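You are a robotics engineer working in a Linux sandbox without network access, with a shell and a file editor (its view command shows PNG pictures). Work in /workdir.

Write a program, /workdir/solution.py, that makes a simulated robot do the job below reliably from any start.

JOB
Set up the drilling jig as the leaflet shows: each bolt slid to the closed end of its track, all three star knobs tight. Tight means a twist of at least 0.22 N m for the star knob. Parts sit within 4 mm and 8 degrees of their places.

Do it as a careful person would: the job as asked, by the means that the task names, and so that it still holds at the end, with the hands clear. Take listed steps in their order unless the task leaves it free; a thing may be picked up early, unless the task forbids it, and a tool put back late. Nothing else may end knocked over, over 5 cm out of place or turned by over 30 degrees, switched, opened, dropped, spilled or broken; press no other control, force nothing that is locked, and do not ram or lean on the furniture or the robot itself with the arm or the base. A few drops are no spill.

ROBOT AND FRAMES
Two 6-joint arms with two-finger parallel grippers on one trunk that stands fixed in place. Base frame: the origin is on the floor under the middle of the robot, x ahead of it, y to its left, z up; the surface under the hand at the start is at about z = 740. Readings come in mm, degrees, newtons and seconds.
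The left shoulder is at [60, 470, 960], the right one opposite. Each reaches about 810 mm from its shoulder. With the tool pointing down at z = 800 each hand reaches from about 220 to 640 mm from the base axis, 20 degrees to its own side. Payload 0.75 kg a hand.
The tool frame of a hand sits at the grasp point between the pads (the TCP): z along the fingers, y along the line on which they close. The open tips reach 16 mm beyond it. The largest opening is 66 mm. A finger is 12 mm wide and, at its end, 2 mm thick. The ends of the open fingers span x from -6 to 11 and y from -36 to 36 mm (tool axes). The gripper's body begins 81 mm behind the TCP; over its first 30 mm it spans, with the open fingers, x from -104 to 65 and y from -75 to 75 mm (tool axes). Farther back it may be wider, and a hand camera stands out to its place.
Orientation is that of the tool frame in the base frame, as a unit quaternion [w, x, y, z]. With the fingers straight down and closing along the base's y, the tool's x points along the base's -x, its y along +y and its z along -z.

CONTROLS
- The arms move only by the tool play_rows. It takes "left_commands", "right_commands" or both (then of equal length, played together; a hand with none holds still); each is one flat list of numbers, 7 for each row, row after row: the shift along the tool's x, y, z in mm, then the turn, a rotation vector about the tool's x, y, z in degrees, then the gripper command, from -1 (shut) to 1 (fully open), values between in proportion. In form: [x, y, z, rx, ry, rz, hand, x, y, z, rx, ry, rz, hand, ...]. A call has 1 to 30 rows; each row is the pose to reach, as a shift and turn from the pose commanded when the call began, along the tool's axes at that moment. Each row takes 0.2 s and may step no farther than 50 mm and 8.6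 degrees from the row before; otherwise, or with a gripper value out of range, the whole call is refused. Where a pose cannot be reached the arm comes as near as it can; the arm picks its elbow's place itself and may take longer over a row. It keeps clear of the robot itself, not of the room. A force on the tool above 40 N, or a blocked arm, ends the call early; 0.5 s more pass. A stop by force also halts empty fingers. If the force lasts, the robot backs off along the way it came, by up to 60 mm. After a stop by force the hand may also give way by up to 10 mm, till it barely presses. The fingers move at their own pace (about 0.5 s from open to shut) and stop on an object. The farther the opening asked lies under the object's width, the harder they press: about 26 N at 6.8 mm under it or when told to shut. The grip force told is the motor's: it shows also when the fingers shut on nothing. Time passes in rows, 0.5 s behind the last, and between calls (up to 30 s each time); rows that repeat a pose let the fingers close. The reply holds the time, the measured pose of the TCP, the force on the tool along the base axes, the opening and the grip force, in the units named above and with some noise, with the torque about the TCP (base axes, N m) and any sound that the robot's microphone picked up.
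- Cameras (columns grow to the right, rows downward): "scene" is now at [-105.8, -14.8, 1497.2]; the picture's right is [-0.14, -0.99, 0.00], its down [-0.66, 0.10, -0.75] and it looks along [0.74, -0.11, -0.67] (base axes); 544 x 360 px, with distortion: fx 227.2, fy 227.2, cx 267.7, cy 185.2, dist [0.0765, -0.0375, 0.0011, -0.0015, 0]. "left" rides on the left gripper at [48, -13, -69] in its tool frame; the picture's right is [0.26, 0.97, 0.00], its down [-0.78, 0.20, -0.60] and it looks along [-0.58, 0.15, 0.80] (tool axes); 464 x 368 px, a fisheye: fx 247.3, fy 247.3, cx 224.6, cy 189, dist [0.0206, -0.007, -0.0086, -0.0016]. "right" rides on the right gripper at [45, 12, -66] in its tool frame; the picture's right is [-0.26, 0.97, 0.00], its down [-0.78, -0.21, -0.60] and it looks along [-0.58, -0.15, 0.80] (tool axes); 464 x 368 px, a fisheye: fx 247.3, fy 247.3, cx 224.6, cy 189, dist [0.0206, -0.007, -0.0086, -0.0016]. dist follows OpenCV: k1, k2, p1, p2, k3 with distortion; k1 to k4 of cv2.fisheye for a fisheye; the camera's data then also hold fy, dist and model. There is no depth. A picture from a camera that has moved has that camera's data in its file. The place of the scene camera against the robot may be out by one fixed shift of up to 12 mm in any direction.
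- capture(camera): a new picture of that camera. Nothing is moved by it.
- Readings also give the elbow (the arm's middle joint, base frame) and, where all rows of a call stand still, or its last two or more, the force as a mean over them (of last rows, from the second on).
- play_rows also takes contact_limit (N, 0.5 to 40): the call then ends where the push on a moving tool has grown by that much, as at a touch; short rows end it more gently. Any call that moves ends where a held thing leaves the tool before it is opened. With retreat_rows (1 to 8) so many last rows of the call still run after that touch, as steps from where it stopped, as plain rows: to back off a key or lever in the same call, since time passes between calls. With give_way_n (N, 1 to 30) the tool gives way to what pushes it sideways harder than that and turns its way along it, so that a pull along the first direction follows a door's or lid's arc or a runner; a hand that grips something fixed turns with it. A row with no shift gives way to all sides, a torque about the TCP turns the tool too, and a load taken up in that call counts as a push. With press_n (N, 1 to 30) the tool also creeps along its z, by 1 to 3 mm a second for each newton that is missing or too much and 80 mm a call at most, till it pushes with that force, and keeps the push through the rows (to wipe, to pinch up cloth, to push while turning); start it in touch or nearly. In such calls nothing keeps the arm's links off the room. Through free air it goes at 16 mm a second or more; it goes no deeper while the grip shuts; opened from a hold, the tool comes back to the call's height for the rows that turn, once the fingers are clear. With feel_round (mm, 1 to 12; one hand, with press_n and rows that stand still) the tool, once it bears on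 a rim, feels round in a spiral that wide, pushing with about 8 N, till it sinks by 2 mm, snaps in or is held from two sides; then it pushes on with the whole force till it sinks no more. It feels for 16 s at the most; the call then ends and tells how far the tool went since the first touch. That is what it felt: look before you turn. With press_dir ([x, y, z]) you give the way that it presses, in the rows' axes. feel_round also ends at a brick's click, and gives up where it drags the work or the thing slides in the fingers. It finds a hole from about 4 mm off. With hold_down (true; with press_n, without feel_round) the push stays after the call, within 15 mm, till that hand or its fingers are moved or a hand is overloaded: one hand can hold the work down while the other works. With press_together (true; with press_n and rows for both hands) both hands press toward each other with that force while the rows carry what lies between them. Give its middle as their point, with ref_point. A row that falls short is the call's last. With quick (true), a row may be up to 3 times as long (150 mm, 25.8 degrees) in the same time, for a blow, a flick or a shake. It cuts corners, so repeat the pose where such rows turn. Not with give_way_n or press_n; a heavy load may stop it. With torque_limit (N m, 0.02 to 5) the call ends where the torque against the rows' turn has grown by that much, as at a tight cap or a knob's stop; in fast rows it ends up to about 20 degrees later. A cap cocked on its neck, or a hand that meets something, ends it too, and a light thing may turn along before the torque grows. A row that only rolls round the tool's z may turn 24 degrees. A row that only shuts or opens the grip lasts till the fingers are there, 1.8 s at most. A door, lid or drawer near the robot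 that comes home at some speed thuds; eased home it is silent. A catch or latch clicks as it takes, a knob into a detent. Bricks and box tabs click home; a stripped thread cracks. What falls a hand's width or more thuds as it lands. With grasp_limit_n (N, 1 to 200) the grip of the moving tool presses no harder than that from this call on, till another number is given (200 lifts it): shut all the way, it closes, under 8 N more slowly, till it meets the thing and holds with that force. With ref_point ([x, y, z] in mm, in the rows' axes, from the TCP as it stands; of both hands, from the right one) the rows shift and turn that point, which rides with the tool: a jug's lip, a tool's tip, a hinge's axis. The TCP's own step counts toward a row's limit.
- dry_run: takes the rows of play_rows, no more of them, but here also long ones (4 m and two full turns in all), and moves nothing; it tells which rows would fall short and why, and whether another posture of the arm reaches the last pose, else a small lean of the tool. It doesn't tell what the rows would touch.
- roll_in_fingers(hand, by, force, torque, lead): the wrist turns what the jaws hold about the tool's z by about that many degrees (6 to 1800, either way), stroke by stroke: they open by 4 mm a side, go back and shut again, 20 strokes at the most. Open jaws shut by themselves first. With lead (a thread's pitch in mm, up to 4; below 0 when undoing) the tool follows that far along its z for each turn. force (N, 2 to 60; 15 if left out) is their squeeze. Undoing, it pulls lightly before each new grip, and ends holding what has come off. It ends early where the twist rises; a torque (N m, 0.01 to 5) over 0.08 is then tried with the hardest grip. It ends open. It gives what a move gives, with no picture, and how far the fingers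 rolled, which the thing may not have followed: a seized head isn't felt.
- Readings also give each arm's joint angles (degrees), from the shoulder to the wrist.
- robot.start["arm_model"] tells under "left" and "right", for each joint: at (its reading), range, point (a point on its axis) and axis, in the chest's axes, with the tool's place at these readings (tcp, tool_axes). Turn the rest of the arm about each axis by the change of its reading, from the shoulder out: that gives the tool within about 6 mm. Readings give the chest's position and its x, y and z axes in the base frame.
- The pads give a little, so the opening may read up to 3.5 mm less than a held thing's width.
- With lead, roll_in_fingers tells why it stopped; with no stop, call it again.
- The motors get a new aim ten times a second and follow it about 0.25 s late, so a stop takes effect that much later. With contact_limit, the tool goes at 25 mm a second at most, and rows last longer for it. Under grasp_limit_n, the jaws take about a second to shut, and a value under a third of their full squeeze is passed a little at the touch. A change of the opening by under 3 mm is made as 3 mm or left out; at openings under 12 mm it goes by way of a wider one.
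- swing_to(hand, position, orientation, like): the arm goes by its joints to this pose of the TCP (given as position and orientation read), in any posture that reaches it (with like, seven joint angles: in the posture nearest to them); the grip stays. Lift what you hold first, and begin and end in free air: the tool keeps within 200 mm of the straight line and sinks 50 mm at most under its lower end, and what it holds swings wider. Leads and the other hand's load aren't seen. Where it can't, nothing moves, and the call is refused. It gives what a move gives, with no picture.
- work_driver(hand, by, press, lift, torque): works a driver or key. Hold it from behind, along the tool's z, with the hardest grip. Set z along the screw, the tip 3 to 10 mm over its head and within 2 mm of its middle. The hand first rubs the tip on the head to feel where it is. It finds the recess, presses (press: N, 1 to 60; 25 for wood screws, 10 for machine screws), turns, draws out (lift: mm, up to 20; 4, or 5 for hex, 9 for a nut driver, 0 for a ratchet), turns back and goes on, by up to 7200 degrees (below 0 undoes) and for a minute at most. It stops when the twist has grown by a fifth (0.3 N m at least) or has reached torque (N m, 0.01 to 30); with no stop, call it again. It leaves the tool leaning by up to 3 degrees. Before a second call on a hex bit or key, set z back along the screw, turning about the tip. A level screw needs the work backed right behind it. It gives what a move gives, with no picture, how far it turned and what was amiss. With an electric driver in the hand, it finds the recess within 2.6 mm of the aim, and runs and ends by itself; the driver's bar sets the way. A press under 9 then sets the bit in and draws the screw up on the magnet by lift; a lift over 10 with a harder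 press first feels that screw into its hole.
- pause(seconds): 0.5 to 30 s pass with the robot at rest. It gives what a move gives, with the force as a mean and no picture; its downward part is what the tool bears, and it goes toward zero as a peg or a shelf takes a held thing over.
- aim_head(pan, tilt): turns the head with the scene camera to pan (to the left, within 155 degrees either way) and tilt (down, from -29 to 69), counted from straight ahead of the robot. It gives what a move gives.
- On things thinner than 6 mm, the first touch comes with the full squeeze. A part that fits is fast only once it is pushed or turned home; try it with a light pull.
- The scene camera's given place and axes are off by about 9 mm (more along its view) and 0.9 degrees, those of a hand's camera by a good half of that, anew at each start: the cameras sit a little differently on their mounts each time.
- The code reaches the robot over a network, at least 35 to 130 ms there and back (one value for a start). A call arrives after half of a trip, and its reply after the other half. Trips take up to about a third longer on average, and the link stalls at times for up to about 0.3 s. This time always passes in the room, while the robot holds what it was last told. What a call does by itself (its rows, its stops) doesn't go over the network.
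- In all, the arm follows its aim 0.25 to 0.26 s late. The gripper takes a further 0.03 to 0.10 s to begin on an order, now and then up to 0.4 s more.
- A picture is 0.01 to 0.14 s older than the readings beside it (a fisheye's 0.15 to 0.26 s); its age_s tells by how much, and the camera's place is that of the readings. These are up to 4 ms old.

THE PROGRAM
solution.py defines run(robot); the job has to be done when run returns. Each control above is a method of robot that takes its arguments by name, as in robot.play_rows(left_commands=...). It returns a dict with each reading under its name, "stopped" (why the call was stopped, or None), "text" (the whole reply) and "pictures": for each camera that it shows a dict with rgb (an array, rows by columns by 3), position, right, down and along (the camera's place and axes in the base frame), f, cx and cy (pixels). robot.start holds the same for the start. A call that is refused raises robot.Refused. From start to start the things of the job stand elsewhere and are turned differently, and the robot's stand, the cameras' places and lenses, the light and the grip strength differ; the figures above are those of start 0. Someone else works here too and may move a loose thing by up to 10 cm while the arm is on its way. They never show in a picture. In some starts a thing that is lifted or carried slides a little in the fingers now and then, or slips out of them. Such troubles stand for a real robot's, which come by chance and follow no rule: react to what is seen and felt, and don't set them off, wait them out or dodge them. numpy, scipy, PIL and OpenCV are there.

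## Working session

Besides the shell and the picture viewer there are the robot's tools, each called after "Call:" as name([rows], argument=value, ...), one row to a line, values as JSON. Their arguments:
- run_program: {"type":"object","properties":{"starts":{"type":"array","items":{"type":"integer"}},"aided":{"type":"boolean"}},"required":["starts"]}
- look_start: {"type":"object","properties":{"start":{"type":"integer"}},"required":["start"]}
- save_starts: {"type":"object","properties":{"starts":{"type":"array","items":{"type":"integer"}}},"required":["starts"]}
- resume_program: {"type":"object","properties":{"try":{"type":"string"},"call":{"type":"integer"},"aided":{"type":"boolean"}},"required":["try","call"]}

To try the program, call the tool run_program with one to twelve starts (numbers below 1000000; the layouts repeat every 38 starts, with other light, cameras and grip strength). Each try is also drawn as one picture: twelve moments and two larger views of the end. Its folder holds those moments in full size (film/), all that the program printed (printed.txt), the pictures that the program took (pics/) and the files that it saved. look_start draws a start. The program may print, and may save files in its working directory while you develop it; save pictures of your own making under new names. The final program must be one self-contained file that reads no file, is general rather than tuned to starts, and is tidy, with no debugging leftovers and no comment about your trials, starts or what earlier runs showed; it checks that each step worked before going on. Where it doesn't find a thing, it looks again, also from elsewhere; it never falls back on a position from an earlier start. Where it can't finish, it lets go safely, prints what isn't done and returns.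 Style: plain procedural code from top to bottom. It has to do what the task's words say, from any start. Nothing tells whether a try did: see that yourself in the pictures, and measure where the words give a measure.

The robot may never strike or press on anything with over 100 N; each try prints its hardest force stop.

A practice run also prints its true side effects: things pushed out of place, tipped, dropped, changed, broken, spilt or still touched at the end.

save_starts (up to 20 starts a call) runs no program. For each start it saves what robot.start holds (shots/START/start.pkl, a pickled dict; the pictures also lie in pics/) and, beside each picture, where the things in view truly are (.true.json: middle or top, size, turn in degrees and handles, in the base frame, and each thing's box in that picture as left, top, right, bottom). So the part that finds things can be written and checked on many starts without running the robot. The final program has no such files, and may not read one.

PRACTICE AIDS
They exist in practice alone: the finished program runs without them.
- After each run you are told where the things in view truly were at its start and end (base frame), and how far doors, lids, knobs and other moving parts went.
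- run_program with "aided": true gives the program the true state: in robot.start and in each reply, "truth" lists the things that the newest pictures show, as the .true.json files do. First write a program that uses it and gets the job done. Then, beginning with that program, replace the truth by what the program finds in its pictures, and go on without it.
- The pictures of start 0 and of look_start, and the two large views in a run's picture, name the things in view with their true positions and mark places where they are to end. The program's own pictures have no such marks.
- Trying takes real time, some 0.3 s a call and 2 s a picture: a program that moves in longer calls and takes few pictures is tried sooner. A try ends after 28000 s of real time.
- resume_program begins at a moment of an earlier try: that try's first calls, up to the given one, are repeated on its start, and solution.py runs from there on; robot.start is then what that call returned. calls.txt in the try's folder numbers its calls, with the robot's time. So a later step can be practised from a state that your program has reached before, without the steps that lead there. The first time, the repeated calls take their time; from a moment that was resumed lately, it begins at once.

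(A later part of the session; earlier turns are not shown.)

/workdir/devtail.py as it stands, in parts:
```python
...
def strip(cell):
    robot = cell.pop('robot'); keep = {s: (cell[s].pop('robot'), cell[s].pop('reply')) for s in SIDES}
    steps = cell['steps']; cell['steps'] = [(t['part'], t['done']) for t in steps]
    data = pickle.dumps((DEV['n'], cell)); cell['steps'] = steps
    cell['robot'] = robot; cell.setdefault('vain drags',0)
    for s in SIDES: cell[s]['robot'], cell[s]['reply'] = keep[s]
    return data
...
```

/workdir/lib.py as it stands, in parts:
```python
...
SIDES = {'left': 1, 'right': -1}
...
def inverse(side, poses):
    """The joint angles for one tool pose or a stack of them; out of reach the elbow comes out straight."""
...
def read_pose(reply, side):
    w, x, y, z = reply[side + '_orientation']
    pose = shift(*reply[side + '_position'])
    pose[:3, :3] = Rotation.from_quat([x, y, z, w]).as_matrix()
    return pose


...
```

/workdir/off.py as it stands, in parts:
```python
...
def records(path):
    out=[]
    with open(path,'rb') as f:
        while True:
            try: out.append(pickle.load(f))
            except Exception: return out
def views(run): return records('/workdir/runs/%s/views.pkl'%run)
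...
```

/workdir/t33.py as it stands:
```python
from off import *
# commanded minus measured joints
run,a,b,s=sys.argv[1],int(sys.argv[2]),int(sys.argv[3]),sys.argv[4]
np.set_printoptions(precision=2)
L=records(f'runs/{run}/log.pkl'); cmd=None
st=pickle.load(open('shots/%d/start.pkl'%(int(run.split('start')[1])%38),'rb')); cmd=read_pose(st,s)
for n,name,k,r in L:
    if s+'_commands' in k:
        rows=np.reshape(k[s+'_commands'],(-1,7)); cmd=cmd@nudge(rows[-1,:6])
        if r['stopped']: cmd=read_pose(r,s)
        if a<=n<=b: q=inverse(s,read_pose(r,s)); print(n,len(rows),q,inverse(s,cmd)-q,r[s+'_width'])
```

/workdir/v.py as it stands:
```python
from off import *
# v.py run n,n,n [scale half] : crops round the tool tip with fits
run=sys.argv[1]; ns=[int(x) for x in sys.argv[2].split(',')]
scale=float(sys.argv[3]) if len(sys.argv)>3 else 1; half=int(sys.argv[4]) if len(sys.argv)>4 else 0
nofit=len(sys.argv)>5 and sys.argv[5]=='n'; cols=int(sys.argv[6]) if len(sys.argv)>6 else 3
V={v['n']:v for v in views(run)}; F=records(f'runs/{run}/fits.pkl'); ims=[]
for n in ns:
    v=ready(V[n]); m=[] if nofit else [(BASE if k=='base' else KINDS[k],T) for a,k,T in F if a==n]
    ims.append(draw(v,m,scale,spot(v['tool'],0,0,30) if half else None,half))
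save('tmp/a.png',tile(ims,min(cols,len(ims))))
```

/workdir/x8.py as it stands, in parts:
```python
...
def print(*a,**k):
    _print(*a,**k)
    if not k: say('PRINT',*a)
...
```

View /workdir/tmp/a.png

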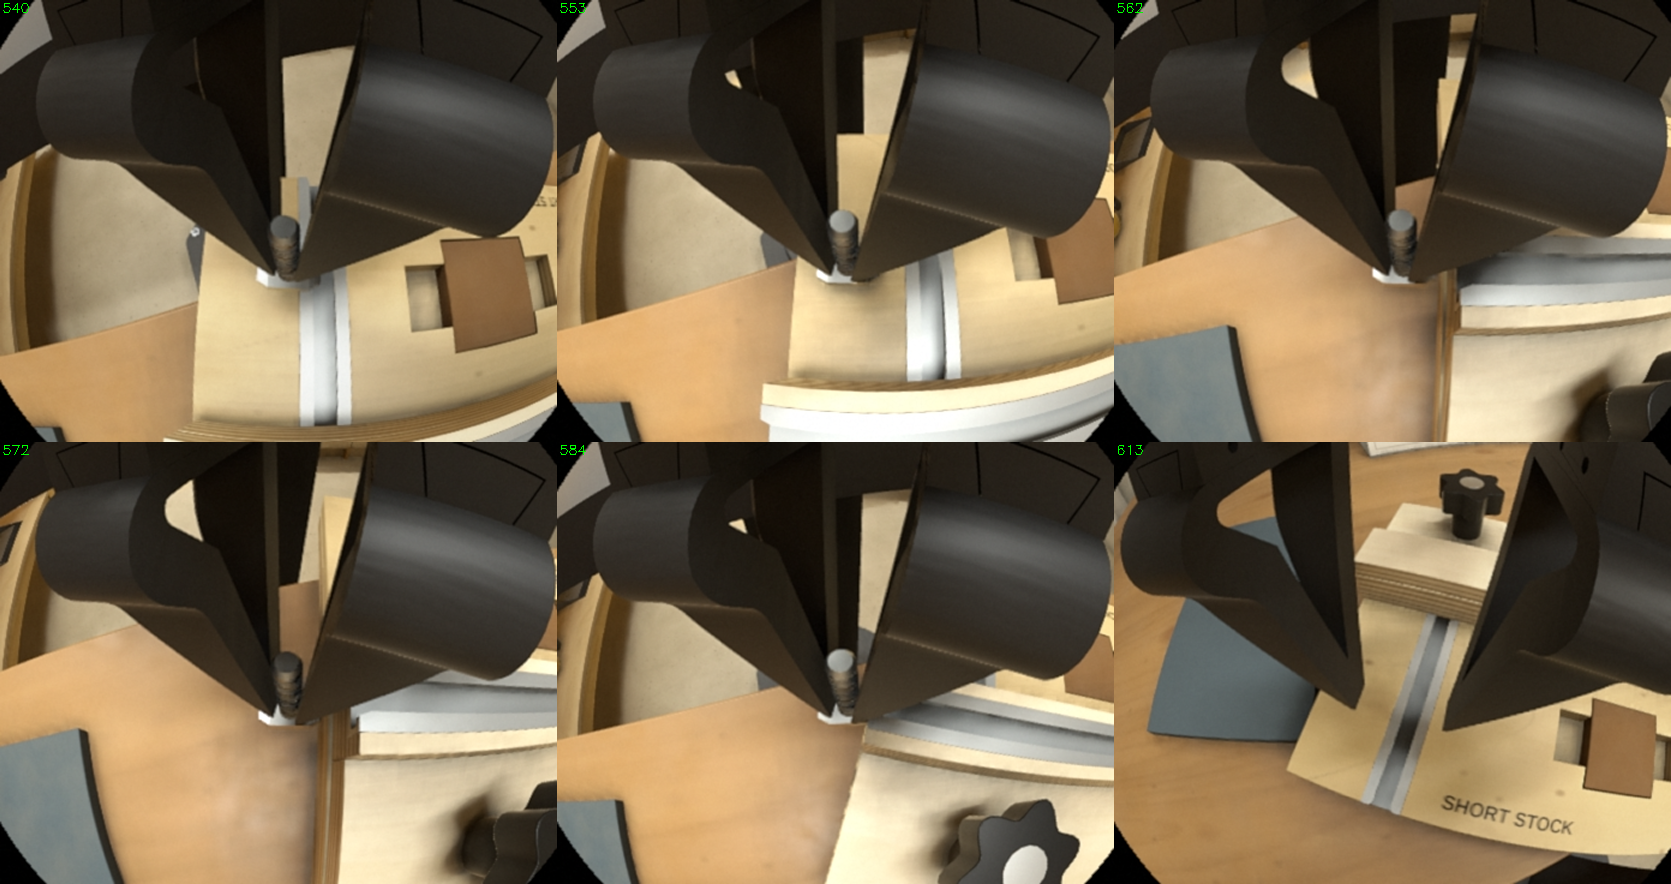

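```bash
cd /workdir && grep "STEP\|drag\|place cost\|lag\|take \|PRINT" runs/040_start55/notes.txt | head -48 | cut -c1-170; grep "^\[5[12]" runs/040_start55/notes.txt | grep "base\|true" | tail -4| cut -c1-170; python - <<'EOF'
from off import *
for v in views('040_start55'):
    if 505<v['n']<600:
        t=[t for t in v['truth'] if t['name']=='jig base']
        print(v['n'],v['side'],[(x['centre'],x['yaw']) for x in t])
EOF
```

```text
[52 114s] place cost 11.79 staying 22.24
[52 114s] drag [482.2  51.7 740. ] -177.33 -> [429.   91.7 740. ] -167.33
[61 139s]  lag [ 4.7  0.7  1.  -0.3 -0.4  0.2]
[66 148s]  dragged to [432.3  96.1 740. ] -166.28
[66 148s] place cost 10.64 staying 10.77
[66 148s] STEP the insert
[66 148s] take insert right cost 4.12 grip 2 lean 5.98 to (array([382.,  30., 766.]), 0)
[80 178s] take insert left cost 0.0 grip 3 lean 0.0 to None
[115 228s] STEP the first bolt
[115 228s] take bolt left cost 0.02 grip 15 lean 0.82 to None
[184 315s] STEP the second bolt
[184 315s] take bolt left cost 0.0 grip 9 lean 0.81 to None
[247 390s] place cost 13.7 staying 46.07
[247 390s] drag [433.6  92.8 740. ] -166.71 -> [399.   72.8 740. ] -106.71
[259 414s]  lag [-3.3 -1.2  0.6  0.5 -0.  -1.7]
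[264 422s]  dragged to [399.5  66.6 740. ] -109.05
[264 422s] STEP the fence
[264 422s] take fence right cost 1.32 grip 8 lean 19.87 to None
[301 474s] STEP the first knob
[303 477s] take knob left cost 5.43 grip 3 lean 22.97 to (array([ 342., -110.,  740.]), 0)
[315 502s] take knob right cost 0.0 grip 0 lean 0.0 to None
[411 662s] STEP the second knob
[411 662s] take knob left cost 0.0 grip 0 lean 1.02 to None
[529 843s] STEP the third bolt
[529 843s] take bolt left cost 5.29 grip 4 lean 8.48 to None
[590 934s] PRINT Trouble: the base is not where it was
[596 956s] STEP the third bolt
[596 956s] take bolt left cost 0.22 grip 15 lean 3.63 to None
[599 967s] PRINT Trouble: no bolt can be brought to its place
[611 984s] STEP the third bolt
[611 984s] take bolt left cost 15.11 grip 89 lean 10.8 to (array([472. , 330.4, 760.5]), 101)
[613 992s] take bolt left cost 12.62 grip 73 lean 3.52 to (array([388.5, 200.3, 772.4]), 94)
[621 1002s] take bolt left cost 12.95 grip 71 lean 18.49 to (array([388.5, 200.3, 772.4]), 94)
[628 1012s] take bolt left cost 13.43 grip 75 lean 16.5 to (array([468.5, 330.3, 755.4]), 94)
[635 1022s] take bolt left cost 14.62 grip 73 lean 3.49 to (array([388.5, 200.3, 772.4]), 94)
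[643 1032s] take bolt left cost 14.86 grip 71 lean 13.09 to (array([388.5, 200.3, 772.4]), 94)
[650 1042s] take bolt left cost 15.42 grip 75 lean 16.49 to (array([468.5, 330.3, 755.4]), 94)
[657 1052s] take bolt left cost 16.62 grip 73 lean 3.49 to (array([388.5, 200.3, 772.4]), 94)
[666 1063s] take bolt left cost 16.86 grip 71 lean 13.15 to (array([388.5, 200.3, 772.4]), 94)
[675 1074s] take bolt left cost 17.41 grip 75 lean 16.49 to (array([468.5, 330.3, 755.4]), 94)
[682 1084s] take bolt left cost 18.62 grip 73 lean 3.49 to (array([388.5, 200.3, 772.4]), 94)
[689 1094s] take bolt left cost 18.87 grip 71 lean 13.47 to (array([388.5, 200.3, 772.4]), 94)
[697 1104s] PRINT Trouble: the bolt could not be taken
[701 1110s] STEP the third bolt
[701 1110s] take bolt left cost 19.43 grip 75 lean 16.48 to (array([372. , 202.7, 772.4]), 94)
[709 1122s] take bolt left cost 20.63 grip 73 lean 3.49 to (array([372. , 202.7, 772.4]), 94)
[716 1131s] take bolt left cost 20.88 grip 71 lean 13.45 to (array([372. , 202.7, 772.4]), 94)
[723 1140s] take bolt left cost 21.42 grip 75 lean 16.5 to (array([372. , 202.7, 772.4]), 94)
[517 824s]  base [ 0.4  0.9  0.5  0.2 -0.1  0.4] 0.68 [8.5 5.9]
[528 840s]  base [ -8.6 -12.7  -0.3  -0.   -0.5  -7.1] 0.66 [8.5 5.1]
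[529 843s]    true insert [ 21 -42  20] 0 0; fence [-1 48 42] -1 0; bolt [100  66  39] 176 0; bolt [-100   68   39] 169 0; knob [-100   68   62] -14 0; knob [100  66  62]
509 left [([396.0, 68.0, 753.0], -111.0)]
517 left [([397.0, 68.0, 753.0], -111.0)]
528 left [([397.0, 68.0, 753.0], -111.0)]
532 left [([397.0, 68.0, 753.0], -111.0)]
540 left [([397.0, 68.0, 753.0], -111.0)]
548 left [([397.0, 68.0, 753.0], -111.0)]
553 left [([397.0, 68.0, 753.0], -111.0)]
562 left [([397.0, 69.0, 753.0], -111.0)]
572 left [([405.0, 80.0, 753.0], -111.0)]
581 left [([406.0, 81.0, 753.0], -110.0)]
584 left [([394.0, 120.0, 753.0], -120.0)]
590 left [([386.0, 143.0, 753.0], -126.0)]
596 right [([386.0, 143.0, 753.0], -126.0)]
599 left [([386.0, 143.0, 753.0], -126.0)]
```

```bash
cd /workdir && cat > t53.py <<'EOF'
from off import *
D=[]
for run in sorted(glob.glob('runs/040*')):
    run=run[5:]; L={n:(name,k,r) for n,name,k,r in records(f'runs/{run}/log.pkl')}
    for v in views(run):
        if v['side']=='scene' or v['n']-1 not in L: continue
        name,k,r=L[v['n']-1]; s=v['side']
        if s+'_position' not in r: continue
        d=v['q']-inverse(s,read_pose(r,s)); D.append(np.abs(d))
        if np.abs(d).max()>0.7: print(run,v['n'],d,len(k.get(s+'_commands',[]))//7)
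D=np.array(D); np.set_printoptions(precision=2); print(len(D)); print(np.percentile(D,[50,90,97,99,100],axis=0))
EOF
python t53.py | tail -50; python t33.py 040_start55 518 530 left
```

```text
040_start28 23 [ 0.1  0.3 -0.7  0.2  0.7  0.1] 22
040_start28 371 [ 0.1  0.6 -1.3  0.   0.9  0.3] 26
040_start28 730 [ 0.  -0.5  1.  -0.1 -0.5  0. ] 1
040_start29 436 [ 0.  -0.4  0.7 -0.1 -0.4  0.1] 1
040_start30 13 [-0.2 -0.1  0.3  0.6 -0.  -0.7] 13
040_start30 82 [ 0.  -0.5  1.  -0.1 -0.6  0.1] 28
040_start30 87 [ 0.  -0.3  0.7 -0.2 -0.3  0.2] 1
040_start30 640 [ 0.  -0.4  0.8 -0.  -0.4 -0.1] 1
040_start31 485 [ 0.1  0.4 -0.8 -0.2  0.4 -0. ] 4
040_start32 288 [-0.   0.9 -1.7  0.1  0.7 -0. ] 18
040_start32 612 [ 0.   0.4 -0.9  0.   0.4  0. ] 3
040_start33 15 [ 0.  -0.2  0.6 -0.9 -0.4  1. ] 9
040_start33 180 [ 0.  -0.5  1.1 -0.1 -0.7  0.2] 4
040_start34 579 [ 0.  -0.4  0.8 -0.3 -0.4  0.3] 30
040_start35 262 [-0.1 -0.4  0.9  0.  -0.3 -0.2] 28
040_start35 270 [-0.  -0.4  0.9 -0.  -0.5 -0. ] 1
040_start35 275 [-0.  -0.4  0.7 -0.  -0.3 -0.1] 1
040_start35 283 [-0.  -0.5  0.9  0.1 -0.4 -0.1] 1
040_start35 300 [ 0.  -0.4  0.9 -0.  -0.5 -0.1] 5
040_start35 304 [-0.1 -0.4  0.7  0.  -0.3 -0.2] 7
040_start35 350 [ 0.1 -0.6  1.3  0.1 -0.6 -0. ] 27
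040_start36 289 [-0.1  0.7 -1.3  0.2  0.8  0.1] 18
040_start36 434 [ 0.1  0.4 -0.8 -0.1  0.5  0.1] 1
040_start36 446 [ 0.1  0.4 -0.8 -0.1  0.5  0.1] 1
040_start36 453 [-0.   0.4 -0.7  0.1  0.5 -0. ] 1
040_start37 17 [-0.1 -0.4  0.8  0.1 -0.4 -0.2] 10
040_start37 158 [ 0.  -0.4  0.7  0.1 -0.3  0.1] 14
040_start37 643 [ 0.1 -0.3  0.7 -0.1 -0.2  0.4] 8
040_start37 678 [ 0.1 -0.3  0.7  0.  -0.1  0.4] 5
040_start37 684 [ 0.1 -0.5  1.1 -0.  -0.3  0.5] 1
040_start55 572 [ 0.  -0.4  0.7 -0.1 -0.2 -0.1] 5
040_start55 581 [-0.  -0.6  1.3 -0.1 -0.7 -0.2] 5
040_start61 16 [ 0.  -0.3  0.7  0.3 -0.5 -0.3] 26
040_start61 125 [-0.  -0.4  0.7  0.  -0.4 -0.1] 7
040_start61 133 [-0.1 -0.3  0.7  0.1 -0.4 -0. ] 1
040_start61 138 [-0.1 -0.4  0.8  0.1 -0.5 -0.1] 1
040_start61 516 [-0.  -0.4  0.8  0.1 -0.4 -0.2] 4
040_start61 518 [-0.  -0.3  0.7  0.1 -0.4 -0.1] 1
040_start61 527 [-0.1 -0.4  0.7  0.1 -0.5 -0.2] 3
040_start61 544 [-0.1 -0.4  0.9  0.1 -0.6 -0.3] 3
040_start61 578 [-0.  -0.4  0.8  0.1 -0.5 -0.2] 3
040_start61 678 [-0.1 -0.4  1.   0.2 -0.5 -0.4] 7
040_start61 687 [ 0.  -0.2  0.6  0.8 -0.4 -0.7] 7
1759
[[0.05 0.07 0.12 0.07 0.09 0.09]
 [0.13 0.21 0.41 0.18 0.27 0.26]
 [0.17 0.32 0.65 0.29 0.4  0.38]
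 [0.19 0.4  0.8  0.39 0.49 0.5 ]
 [0.38 0.94 1.73 0.87 0.88 1.02]]
518 15 [ -37.49   49.33   57.65    1.19   73.9  -160.19] [ -4.77   3.32 -15.19   0.08  11.72  -5.01] 55.7
519 1 [ -37.51   49.28   57.76    1.04   73.94 -161.19] [ -4.74   3.36 -15.3    0.08  11.93  -4.71] 55.7
520 1 [ -37.5    49.35   57.61    1.08   74.49 -161.19] [ -4.75   3.29 -15.14   0.3   11.5   -4.09] 55.7
521 1 [ -37.52   49.34   57.63    1.1    74.36 -161.11] [ -4.74   3.3  -15.17   0.28  11.62  -4.17] 35.8
522 24 [ -37.45   49.3    57.71    1.02   74.48 -155.47] [0. 0. 0. 0. 0. 0.] 35.8
523 3 [ -37.45   49.3    57.71    1.06   74.46 -152.81] [ 0.01  0.   -0.   -0.04  0.02  1.48] 35.8
524 3 [ -37.42   49.29   57.74    0.99   74.41 -149.14] [-0.02  0.01 -0.03  0.03  0.08  1.81] 35.8
525 3 [ -37.36   49.37   57.57    0.91   74.57 -146.26] [-0.08 -0.07  0.14  0.12 -0.09  2.92] 35.8
526 1 [ -37.37   49.37   57.61    0.93   74.3  -144.72] [-0.07 -0.07  0.1   0.09  0.19  1.39] 56.0
527 12 [-37.35  49.38  57.57   0.96  74.49 102.5 ] [-0.1  -0.08  0.14  0.06 -0.01  1.63] 56.0
529 6 [-37.35  46.49  55.66   0.97  79.15 101.96] [ 0.19 -0.77 -1.13 -0.13  0.78  0.6 ] 56.0
530 30 [-22.85  22.62  99.1   -9.56  57.99 -88.61] [ 0.59 -0.34 -0.36  0.2   0.41  0.44] 27.8
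```

```bash
cd /workdir && python v.py 040_start55 517,528,532 1.4 0 y 3; grep "^\[\(517\|528\|527\|526\|522\) " runs/040_start55/notes.txt | cut -c1-150; grep -H " base \[" runs/037*/notes.txt runs/040*/notes.txt | python -c "
import sys,re,numpy as np
for l in sys.stdin:
    v=np.array([float(x) for x in re.findall(r'-?[\d.]+',l.split(' base')[1])])
    if abs(v[5])>4.5: print(l.strip().replace('runs/','').replace('/notes.txt',''))
" | grep -v "start23\|7_start17" | head -50
```

```text
[517 824s]  base [ 0.4  0.9  0.5  0.2 -0.1  0.4] 0.68 [8.5 5.9]
[517 824s]    fence [-0.8  0.8  0.1  0.   0.  -0.6] 0.68
[517 824s]  knob [ 0.6 -1.2 -1.  -0.   1.  -6.9] 0.62 [0.  0.5]
[522 832s]   <play_rows> stopped in row 3 (left hand): the torque grew by the amount asked 
[522 832s]   stroke -155.47 -0.32 35.8 to go -0.55
[528 840s]  base [ -8.6 -12.7  -0.3  -0.   -0.5  -7.1] 0.66 [8.5 5.1]
[528 840s]    fence [-0.8  0.4  0.3  0.   0.1 -0.5] 0.64
[528 840s]  knob [ 0.7 -1.2 -0.3  0.4  1.3 47. ] 0.59 [0.1 0. ]
[528 840s]  tight -0.05
037_start16:[708 1138s]  base [ 2.2  3.9 -1.5 -0.5 -0.   5.6] 0.67 [7.9 5.3]
037_start16:[776 1263s]  base [-3.1 -3.7 -0.2 -0.3  0.  -6.1] 0.62 [8.1 4.4]
037_start20:[568 901s]  base [-4.9  8.2 -0.9  0.2 -1.  -4.9] 0.83 [7.9 8.4]
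037_start24:[302 460s]  base [-38.4  14.    1.2  -0.1   0.   10.3] 0.87 [8.2 8.7]
037_start24:[403 595s]  base [ 6.6  6.9 -0.1 -0.8  0.4  5.6] 0.6 [7.7 4.8]
037_start24:[907 1455s]  base [-3.  -4.   0.5 -0.5  0.2 -7.7] 0.65 [8.1 5. ]
040_start28:[544 814s]  base [  8.4 -10.6  -2.5   1.2  -0.5   6.6] 0.67 [6.8 6.3]
040_start28:[546 816s]  base [-8.  13.  -1.4  1.3 -0.6 -6.6] 0.7 [7.3 6.4]
040_start28:[555 828s]  base [ 6.2 -8.5 -1.7  1.7 -0.3  7.3] 0.67 [7.4 6.1]
040_start28:[617 936s]  base [-7.8 14.9 -1.5  1.4 -1.1 -7.8] 0.67 [6.  6.4]
040_start28:[620 944s]  base [  5.  -12.9  -0.3   1.3   0.1   6.3] 0.78 [7.  8.2]
040_start28:[650 982s]  base [ 7.4 12.5 -0.7  0.2  0.2  6.4] 0.7 [6.5 7.5]
040_start28:[652 983s]  base [-8.8 -9.9 -1.1  0.6  0.1 -6.4] 0.69 [6.3 7.1]
040_start28:[660 996s]  base [ 7.2 10.5 -0.6  0.4  0.1  5.8] 0.68 [6.1 7.4]
040_start28:[667 1010s]  base [-7.4 -8.2 -1.2  0.5  0.3 -4.8] 0.68 [7.2 7. ]
040_start28:[675 1022s]  base [ 6.2 11.6 -1.2  0.7  0.1  4.9] 0.74 [6.5 7.9]
040_start28:[883 1318s]  base [ 2.1  5.4 -1.   0.1  0.2  6.4] 0.68 [8.  5.1]
040_start28:[885 1319s]  base [-2.7 -4.1 -1.   0.3  0.2 -6.4] 0.7 [8.1 5.3]
040_start28:[894 1333s]  base [ 2.4  5.1 -0.9  0.3  0.3  6.8] 0.7 [8.3 5.4]
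040_start28:[953 1432s]  base [ -6.6  -8.   -0.8  -0.5  -0.  -12.9] 0.63 [7.3 5. ]
040_start33:[566 884s]  base [ -9.  -11.3   1.4  -0.2   0.4  -6.7] 0.69 [9.1 6. ]
040_start33:[884 1375s]  base [-2.2 -4.  -0.1 -0.3  0.3 -7.6] 0.64 [8.4 4.4]
040_start34:[503 791s]  base [ -8.1 -10.   -0.1   0.8  -0.1  -6. ] 0.7 [7.7 6.1]
040_start34:[658 1022s]  base [ 1.5  4.  -0.2  0.1  0.   4.6] 0.76 [8.1 6. ]
040_start34:[660 1024s]  base [-1.7 -2.9  0.6  0.4 -0.  -4.6] 0.73 [8.  5.7]
040_start34:[732 1147s]  base [-2.  -1.9  0.7  0.3 -0.1 -5.4] 0.73 [7.8 5.8]
040_start35:[532 789s]  base [-7.5 10.9  0.6 -0.6 -0.6 -5.9] 0.72 [5.7 6.5]
040_start35:[934 1449s]  base [ 2.5  7.5  0.2 -0.3 -0.5  4.9] 0.69 [7.7 5.1]
040_start35:[996 1549s]  base [-2.9 -3.   0.5 -0.9 -0.6 -8.2] 0.64 [7.  5.1]
040_start37:[811 1312s]  base [-4.7 -5.3 -0.4 -0.   0.  -8.1] 0.76 [8.2 6.3]
040_start55:[528 840s]  base [ -8.6 -12.7  -0.3  -0.   -0.5  -7.1] 0.66 [8.5 5.1]
040_start55:[584 925s]  base [-31.2 -23.1   0.5   0.9   0.2  -9.9] 0.67 [4.8 7.4]
040_start55:[596 956s]  base [-16.7 -21.1  -0.3   0.1  -0.1  -6. ] 0.69 [7.2 6.7]
040_start61:[196 344s]  base [-27.1   4.1  -0.9   0.2   0.1 -19.2] 0.8 [7.7 8.4]
040_start61:[211 383s]  base [ 32.7 -58.9  -0.7   0.1  -0.1  30.3] 0.8 [7.2 8.7]
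040_start61:[224 413s]  base [ 5.3 15.1 -0.5  0.1 -0.2 -6.8] 0.76 [7.5 8.4]
040_start61:[516 838s]  base [ 5.2 10.   1.5 -0.4  0.6  5.3] 0.6 [7.8 4.1]
040_start61:[518 840s]  base [-6.6 -7.5  2.   0.3  0.6 -5.5] 0.58 [5.7 5.3]
040_start61:[527 854s]  base [ 5.8  8.   1.3 -0.1  0.5  4.6] 0.59 [6.9 4.3]
040_start61:[590 970s]  base [-11.8 -16.2   1.6  -0.1   0.4  -8.8] 0.55 [5.7 4.8]
040_start61:[775 1245s]  base [-2.6 -5.1  1.5 -0.5  0.8  7.4] 0.58 [7.6 4.4]
040_start61:[777 1247s]  base [-1.8 -2.3  1.1  0.   0.3 -5.9] 0.52 [7.6 3.8]
040_start61:[795 1277s]  base [ 0.7  1.8  0.9 -0.3  0.7  4.6] 0.59 [7.8 4.3]
040_start61:[848 1368s]  base [-3.1 -4.   1.  -0.1  0.7 -6.1] 0.61 [8.  4.2]
```

View /workdir/tmp/a.png

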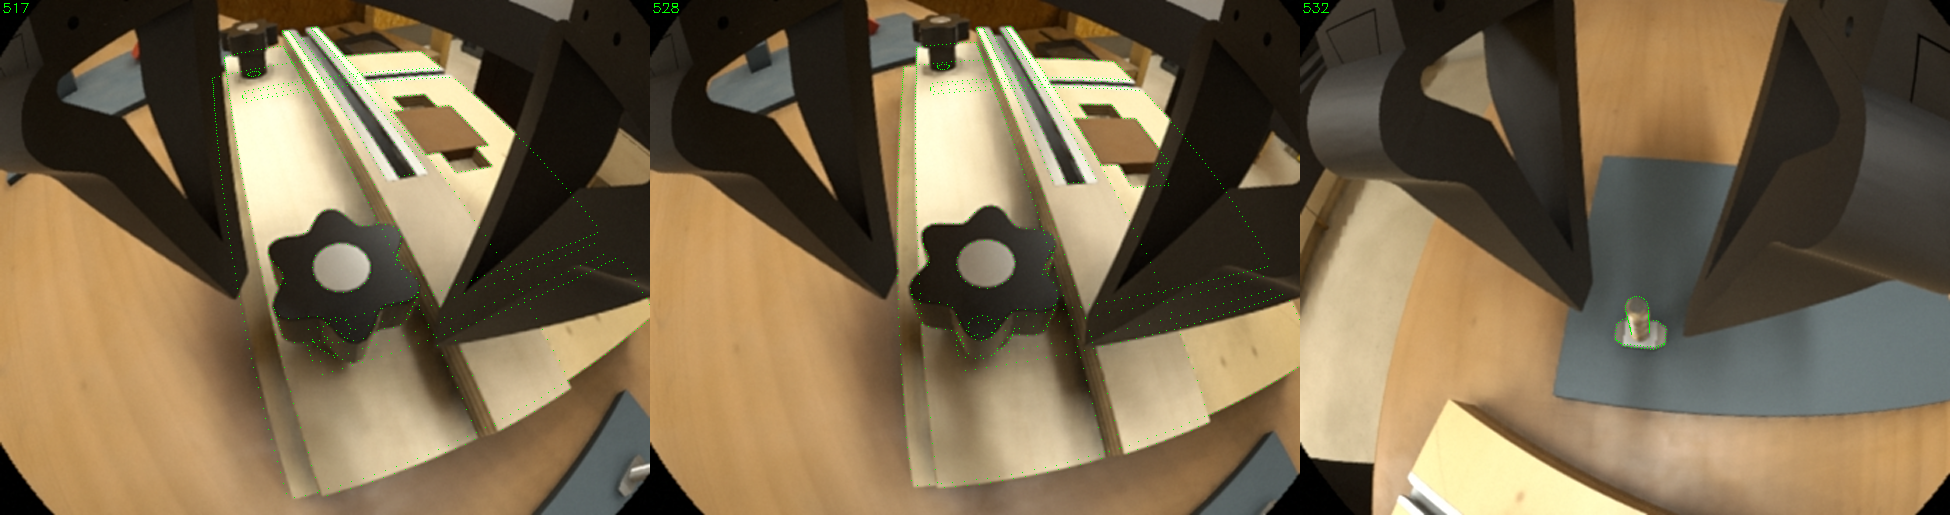

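```bash
cd /workdir && cat > t54.py <<'EOF'
from off import *
for run in sorted(glob.glob('runs/040*')+glob.glob('runs/037*')):
    out=[]
    for n,name,k,r in records(run+'/log.pkl'):
        for s in SIDES:
            if s+'_commands' in k:
                P=read_pose(r,s); q=inverse(s,P)
                if q[2]<31 and P[2,3]<870: out.append('%d%s:%.0f'%(n,s[0],q[2]))
    print(run[5:],' '.join(out)[:200])
EOF
python t54.py; grep -B14 -A12 -m1 "force on the tool" runs/040_start28/notes.txt | grep -v "  fence" | cut -c1-170
```

```text
037_start16 
037_start17 443r:16 444r:19 445r:20 447r:20 448r:20 449r:19 450r:20 451r:21 452r:22 453r:21 454r:22 456r:21 457r:23 458r:23 459r:23 461r:21 462r:26 463r:26 464r:28 465r:29 466r:29 467r:29 469r:28
037_start18 
037_start19 
037_start20 
037_start21 
037_start22 
037_start23 
037_start24 303r:14 304r:12 305r:11 306r:11 307r:11 308r:11 309r:14 311r:11 312r:11 313r:13 314r:11 315r:11 316r:15 317r:11 318r:13 320r:17 321r:14 322r:16 323r:20 324r:20
037_start25 
037_start26 
037_start27 
040_start28 299r:26 300r:26 372r:30
040_start29 
040_start30 
040_start31 
040_start32 
040_start33 
040_start34 
040_start35 349r:30 358r:31 381r:31 382r:30 384r:31 387r:31 391r:31
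040_start36 
040_start37 
040_start55 554l:11 555l:16 556l:13 557l:16 558l:19 559l:19 560l:21 561l:23 563l:23 564l:22 565l:23 566l:22 567l:23 568l:23 569l:22 570l:23 571l:23 573l:23 574l:23 575l:24 576l:24 577l:23 578l:23 579l:23 580l:24 
040_start61 743l:29 744l:28 745l:29 746l:28 747l:31 749l:30
[277 420s]  lag [ 2.   3.2  2.9  0.4 -0.2 -0.2]
[282 429s]  base [-2.7 -0.2 -0.7 -0.2 -0.1  0.1] 0.79 [7.8 9.1]
[282 429s]  dragged to [357.7  72.3 740. ] 16.96
[282 429s] place cost 11.85 staying 14.49
[282 429s] drag [357.7  72.3 740. ] 16.96 -> [375.   52.3 740. ] 6.96
[284 435s]  base [ 1.8 -1.1 -0.4 -0.2 -0.1 -0.1] 0.77 [6.9 9.4]
[291 446s]  lag [-8.6 -0.4 -4.7 -0.9 -0.2  2.1]
[296 454s]  base [-2.5  1.7 -0.3 -0.2 -0.1  0.9] 0.82 [7.7 9.1]
[296 454s]  dragged to [367.8  62.1 740. ] 9.32
[296 454s] place cost 10.88 staying 13.6
[296 454s] checkpoint 296 cpu 40
[296 454s] STEP the fence
[296 454s] take fence right cost 9.39 grip 12 lean 20.46 to None
[298 459s]  loose fence True [ 447.5 -126.   765.8] moved [-2.9 -3.3 -1.2  1.1  0.6 -0.9] m 0.69 tilt 1.2
[299 461s]   <play_rows> stopped in row 3 (right hand): the force on the tool passed its limit at 40 N (the readings are from after the stop) 
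[299 461s] PRINT Trouble: the right arm was stopped (stopped in row 3 (right hand): the force on the tool passed its limit at 40 N (the readings are from after the stop);
[303 466s]  base [ 0.   0.6 -0.  -0.2 -0.1  0.1] 0.83 [7.6 9.2]
[303 466s] place cost 9.18 staying 27.01
[303 466s] drag [367.7  62.7 740. ] 9.37 -> [390.  182.7 740. ] 9.37
[305 475s]  base [-0.  -0.  -0.1 -0.2 -0.1 -0.1] 0.81 [8.  7.4]
[312 488s]  lag [ 3.9 -8.  -9.6 -1.5  0.2 -0.9]
[317 496s]  base [-3.  -2.1  0.1 -0.1 -0.1 -0.8] 0.86 [8.4 9.1]
[317 496s]  dragged to [394.2 179.4 740. ] 7.4
[317 496s] checkpoint 317 cpu 44
[317 496s] STEP the first bolt
[317 496s] push 0 0.51 2.0
[320 506s]  base [-0.2 -2.6 -0.2 -0.1  0.2 -0. ] 0.84 [8.6 8.1]
```

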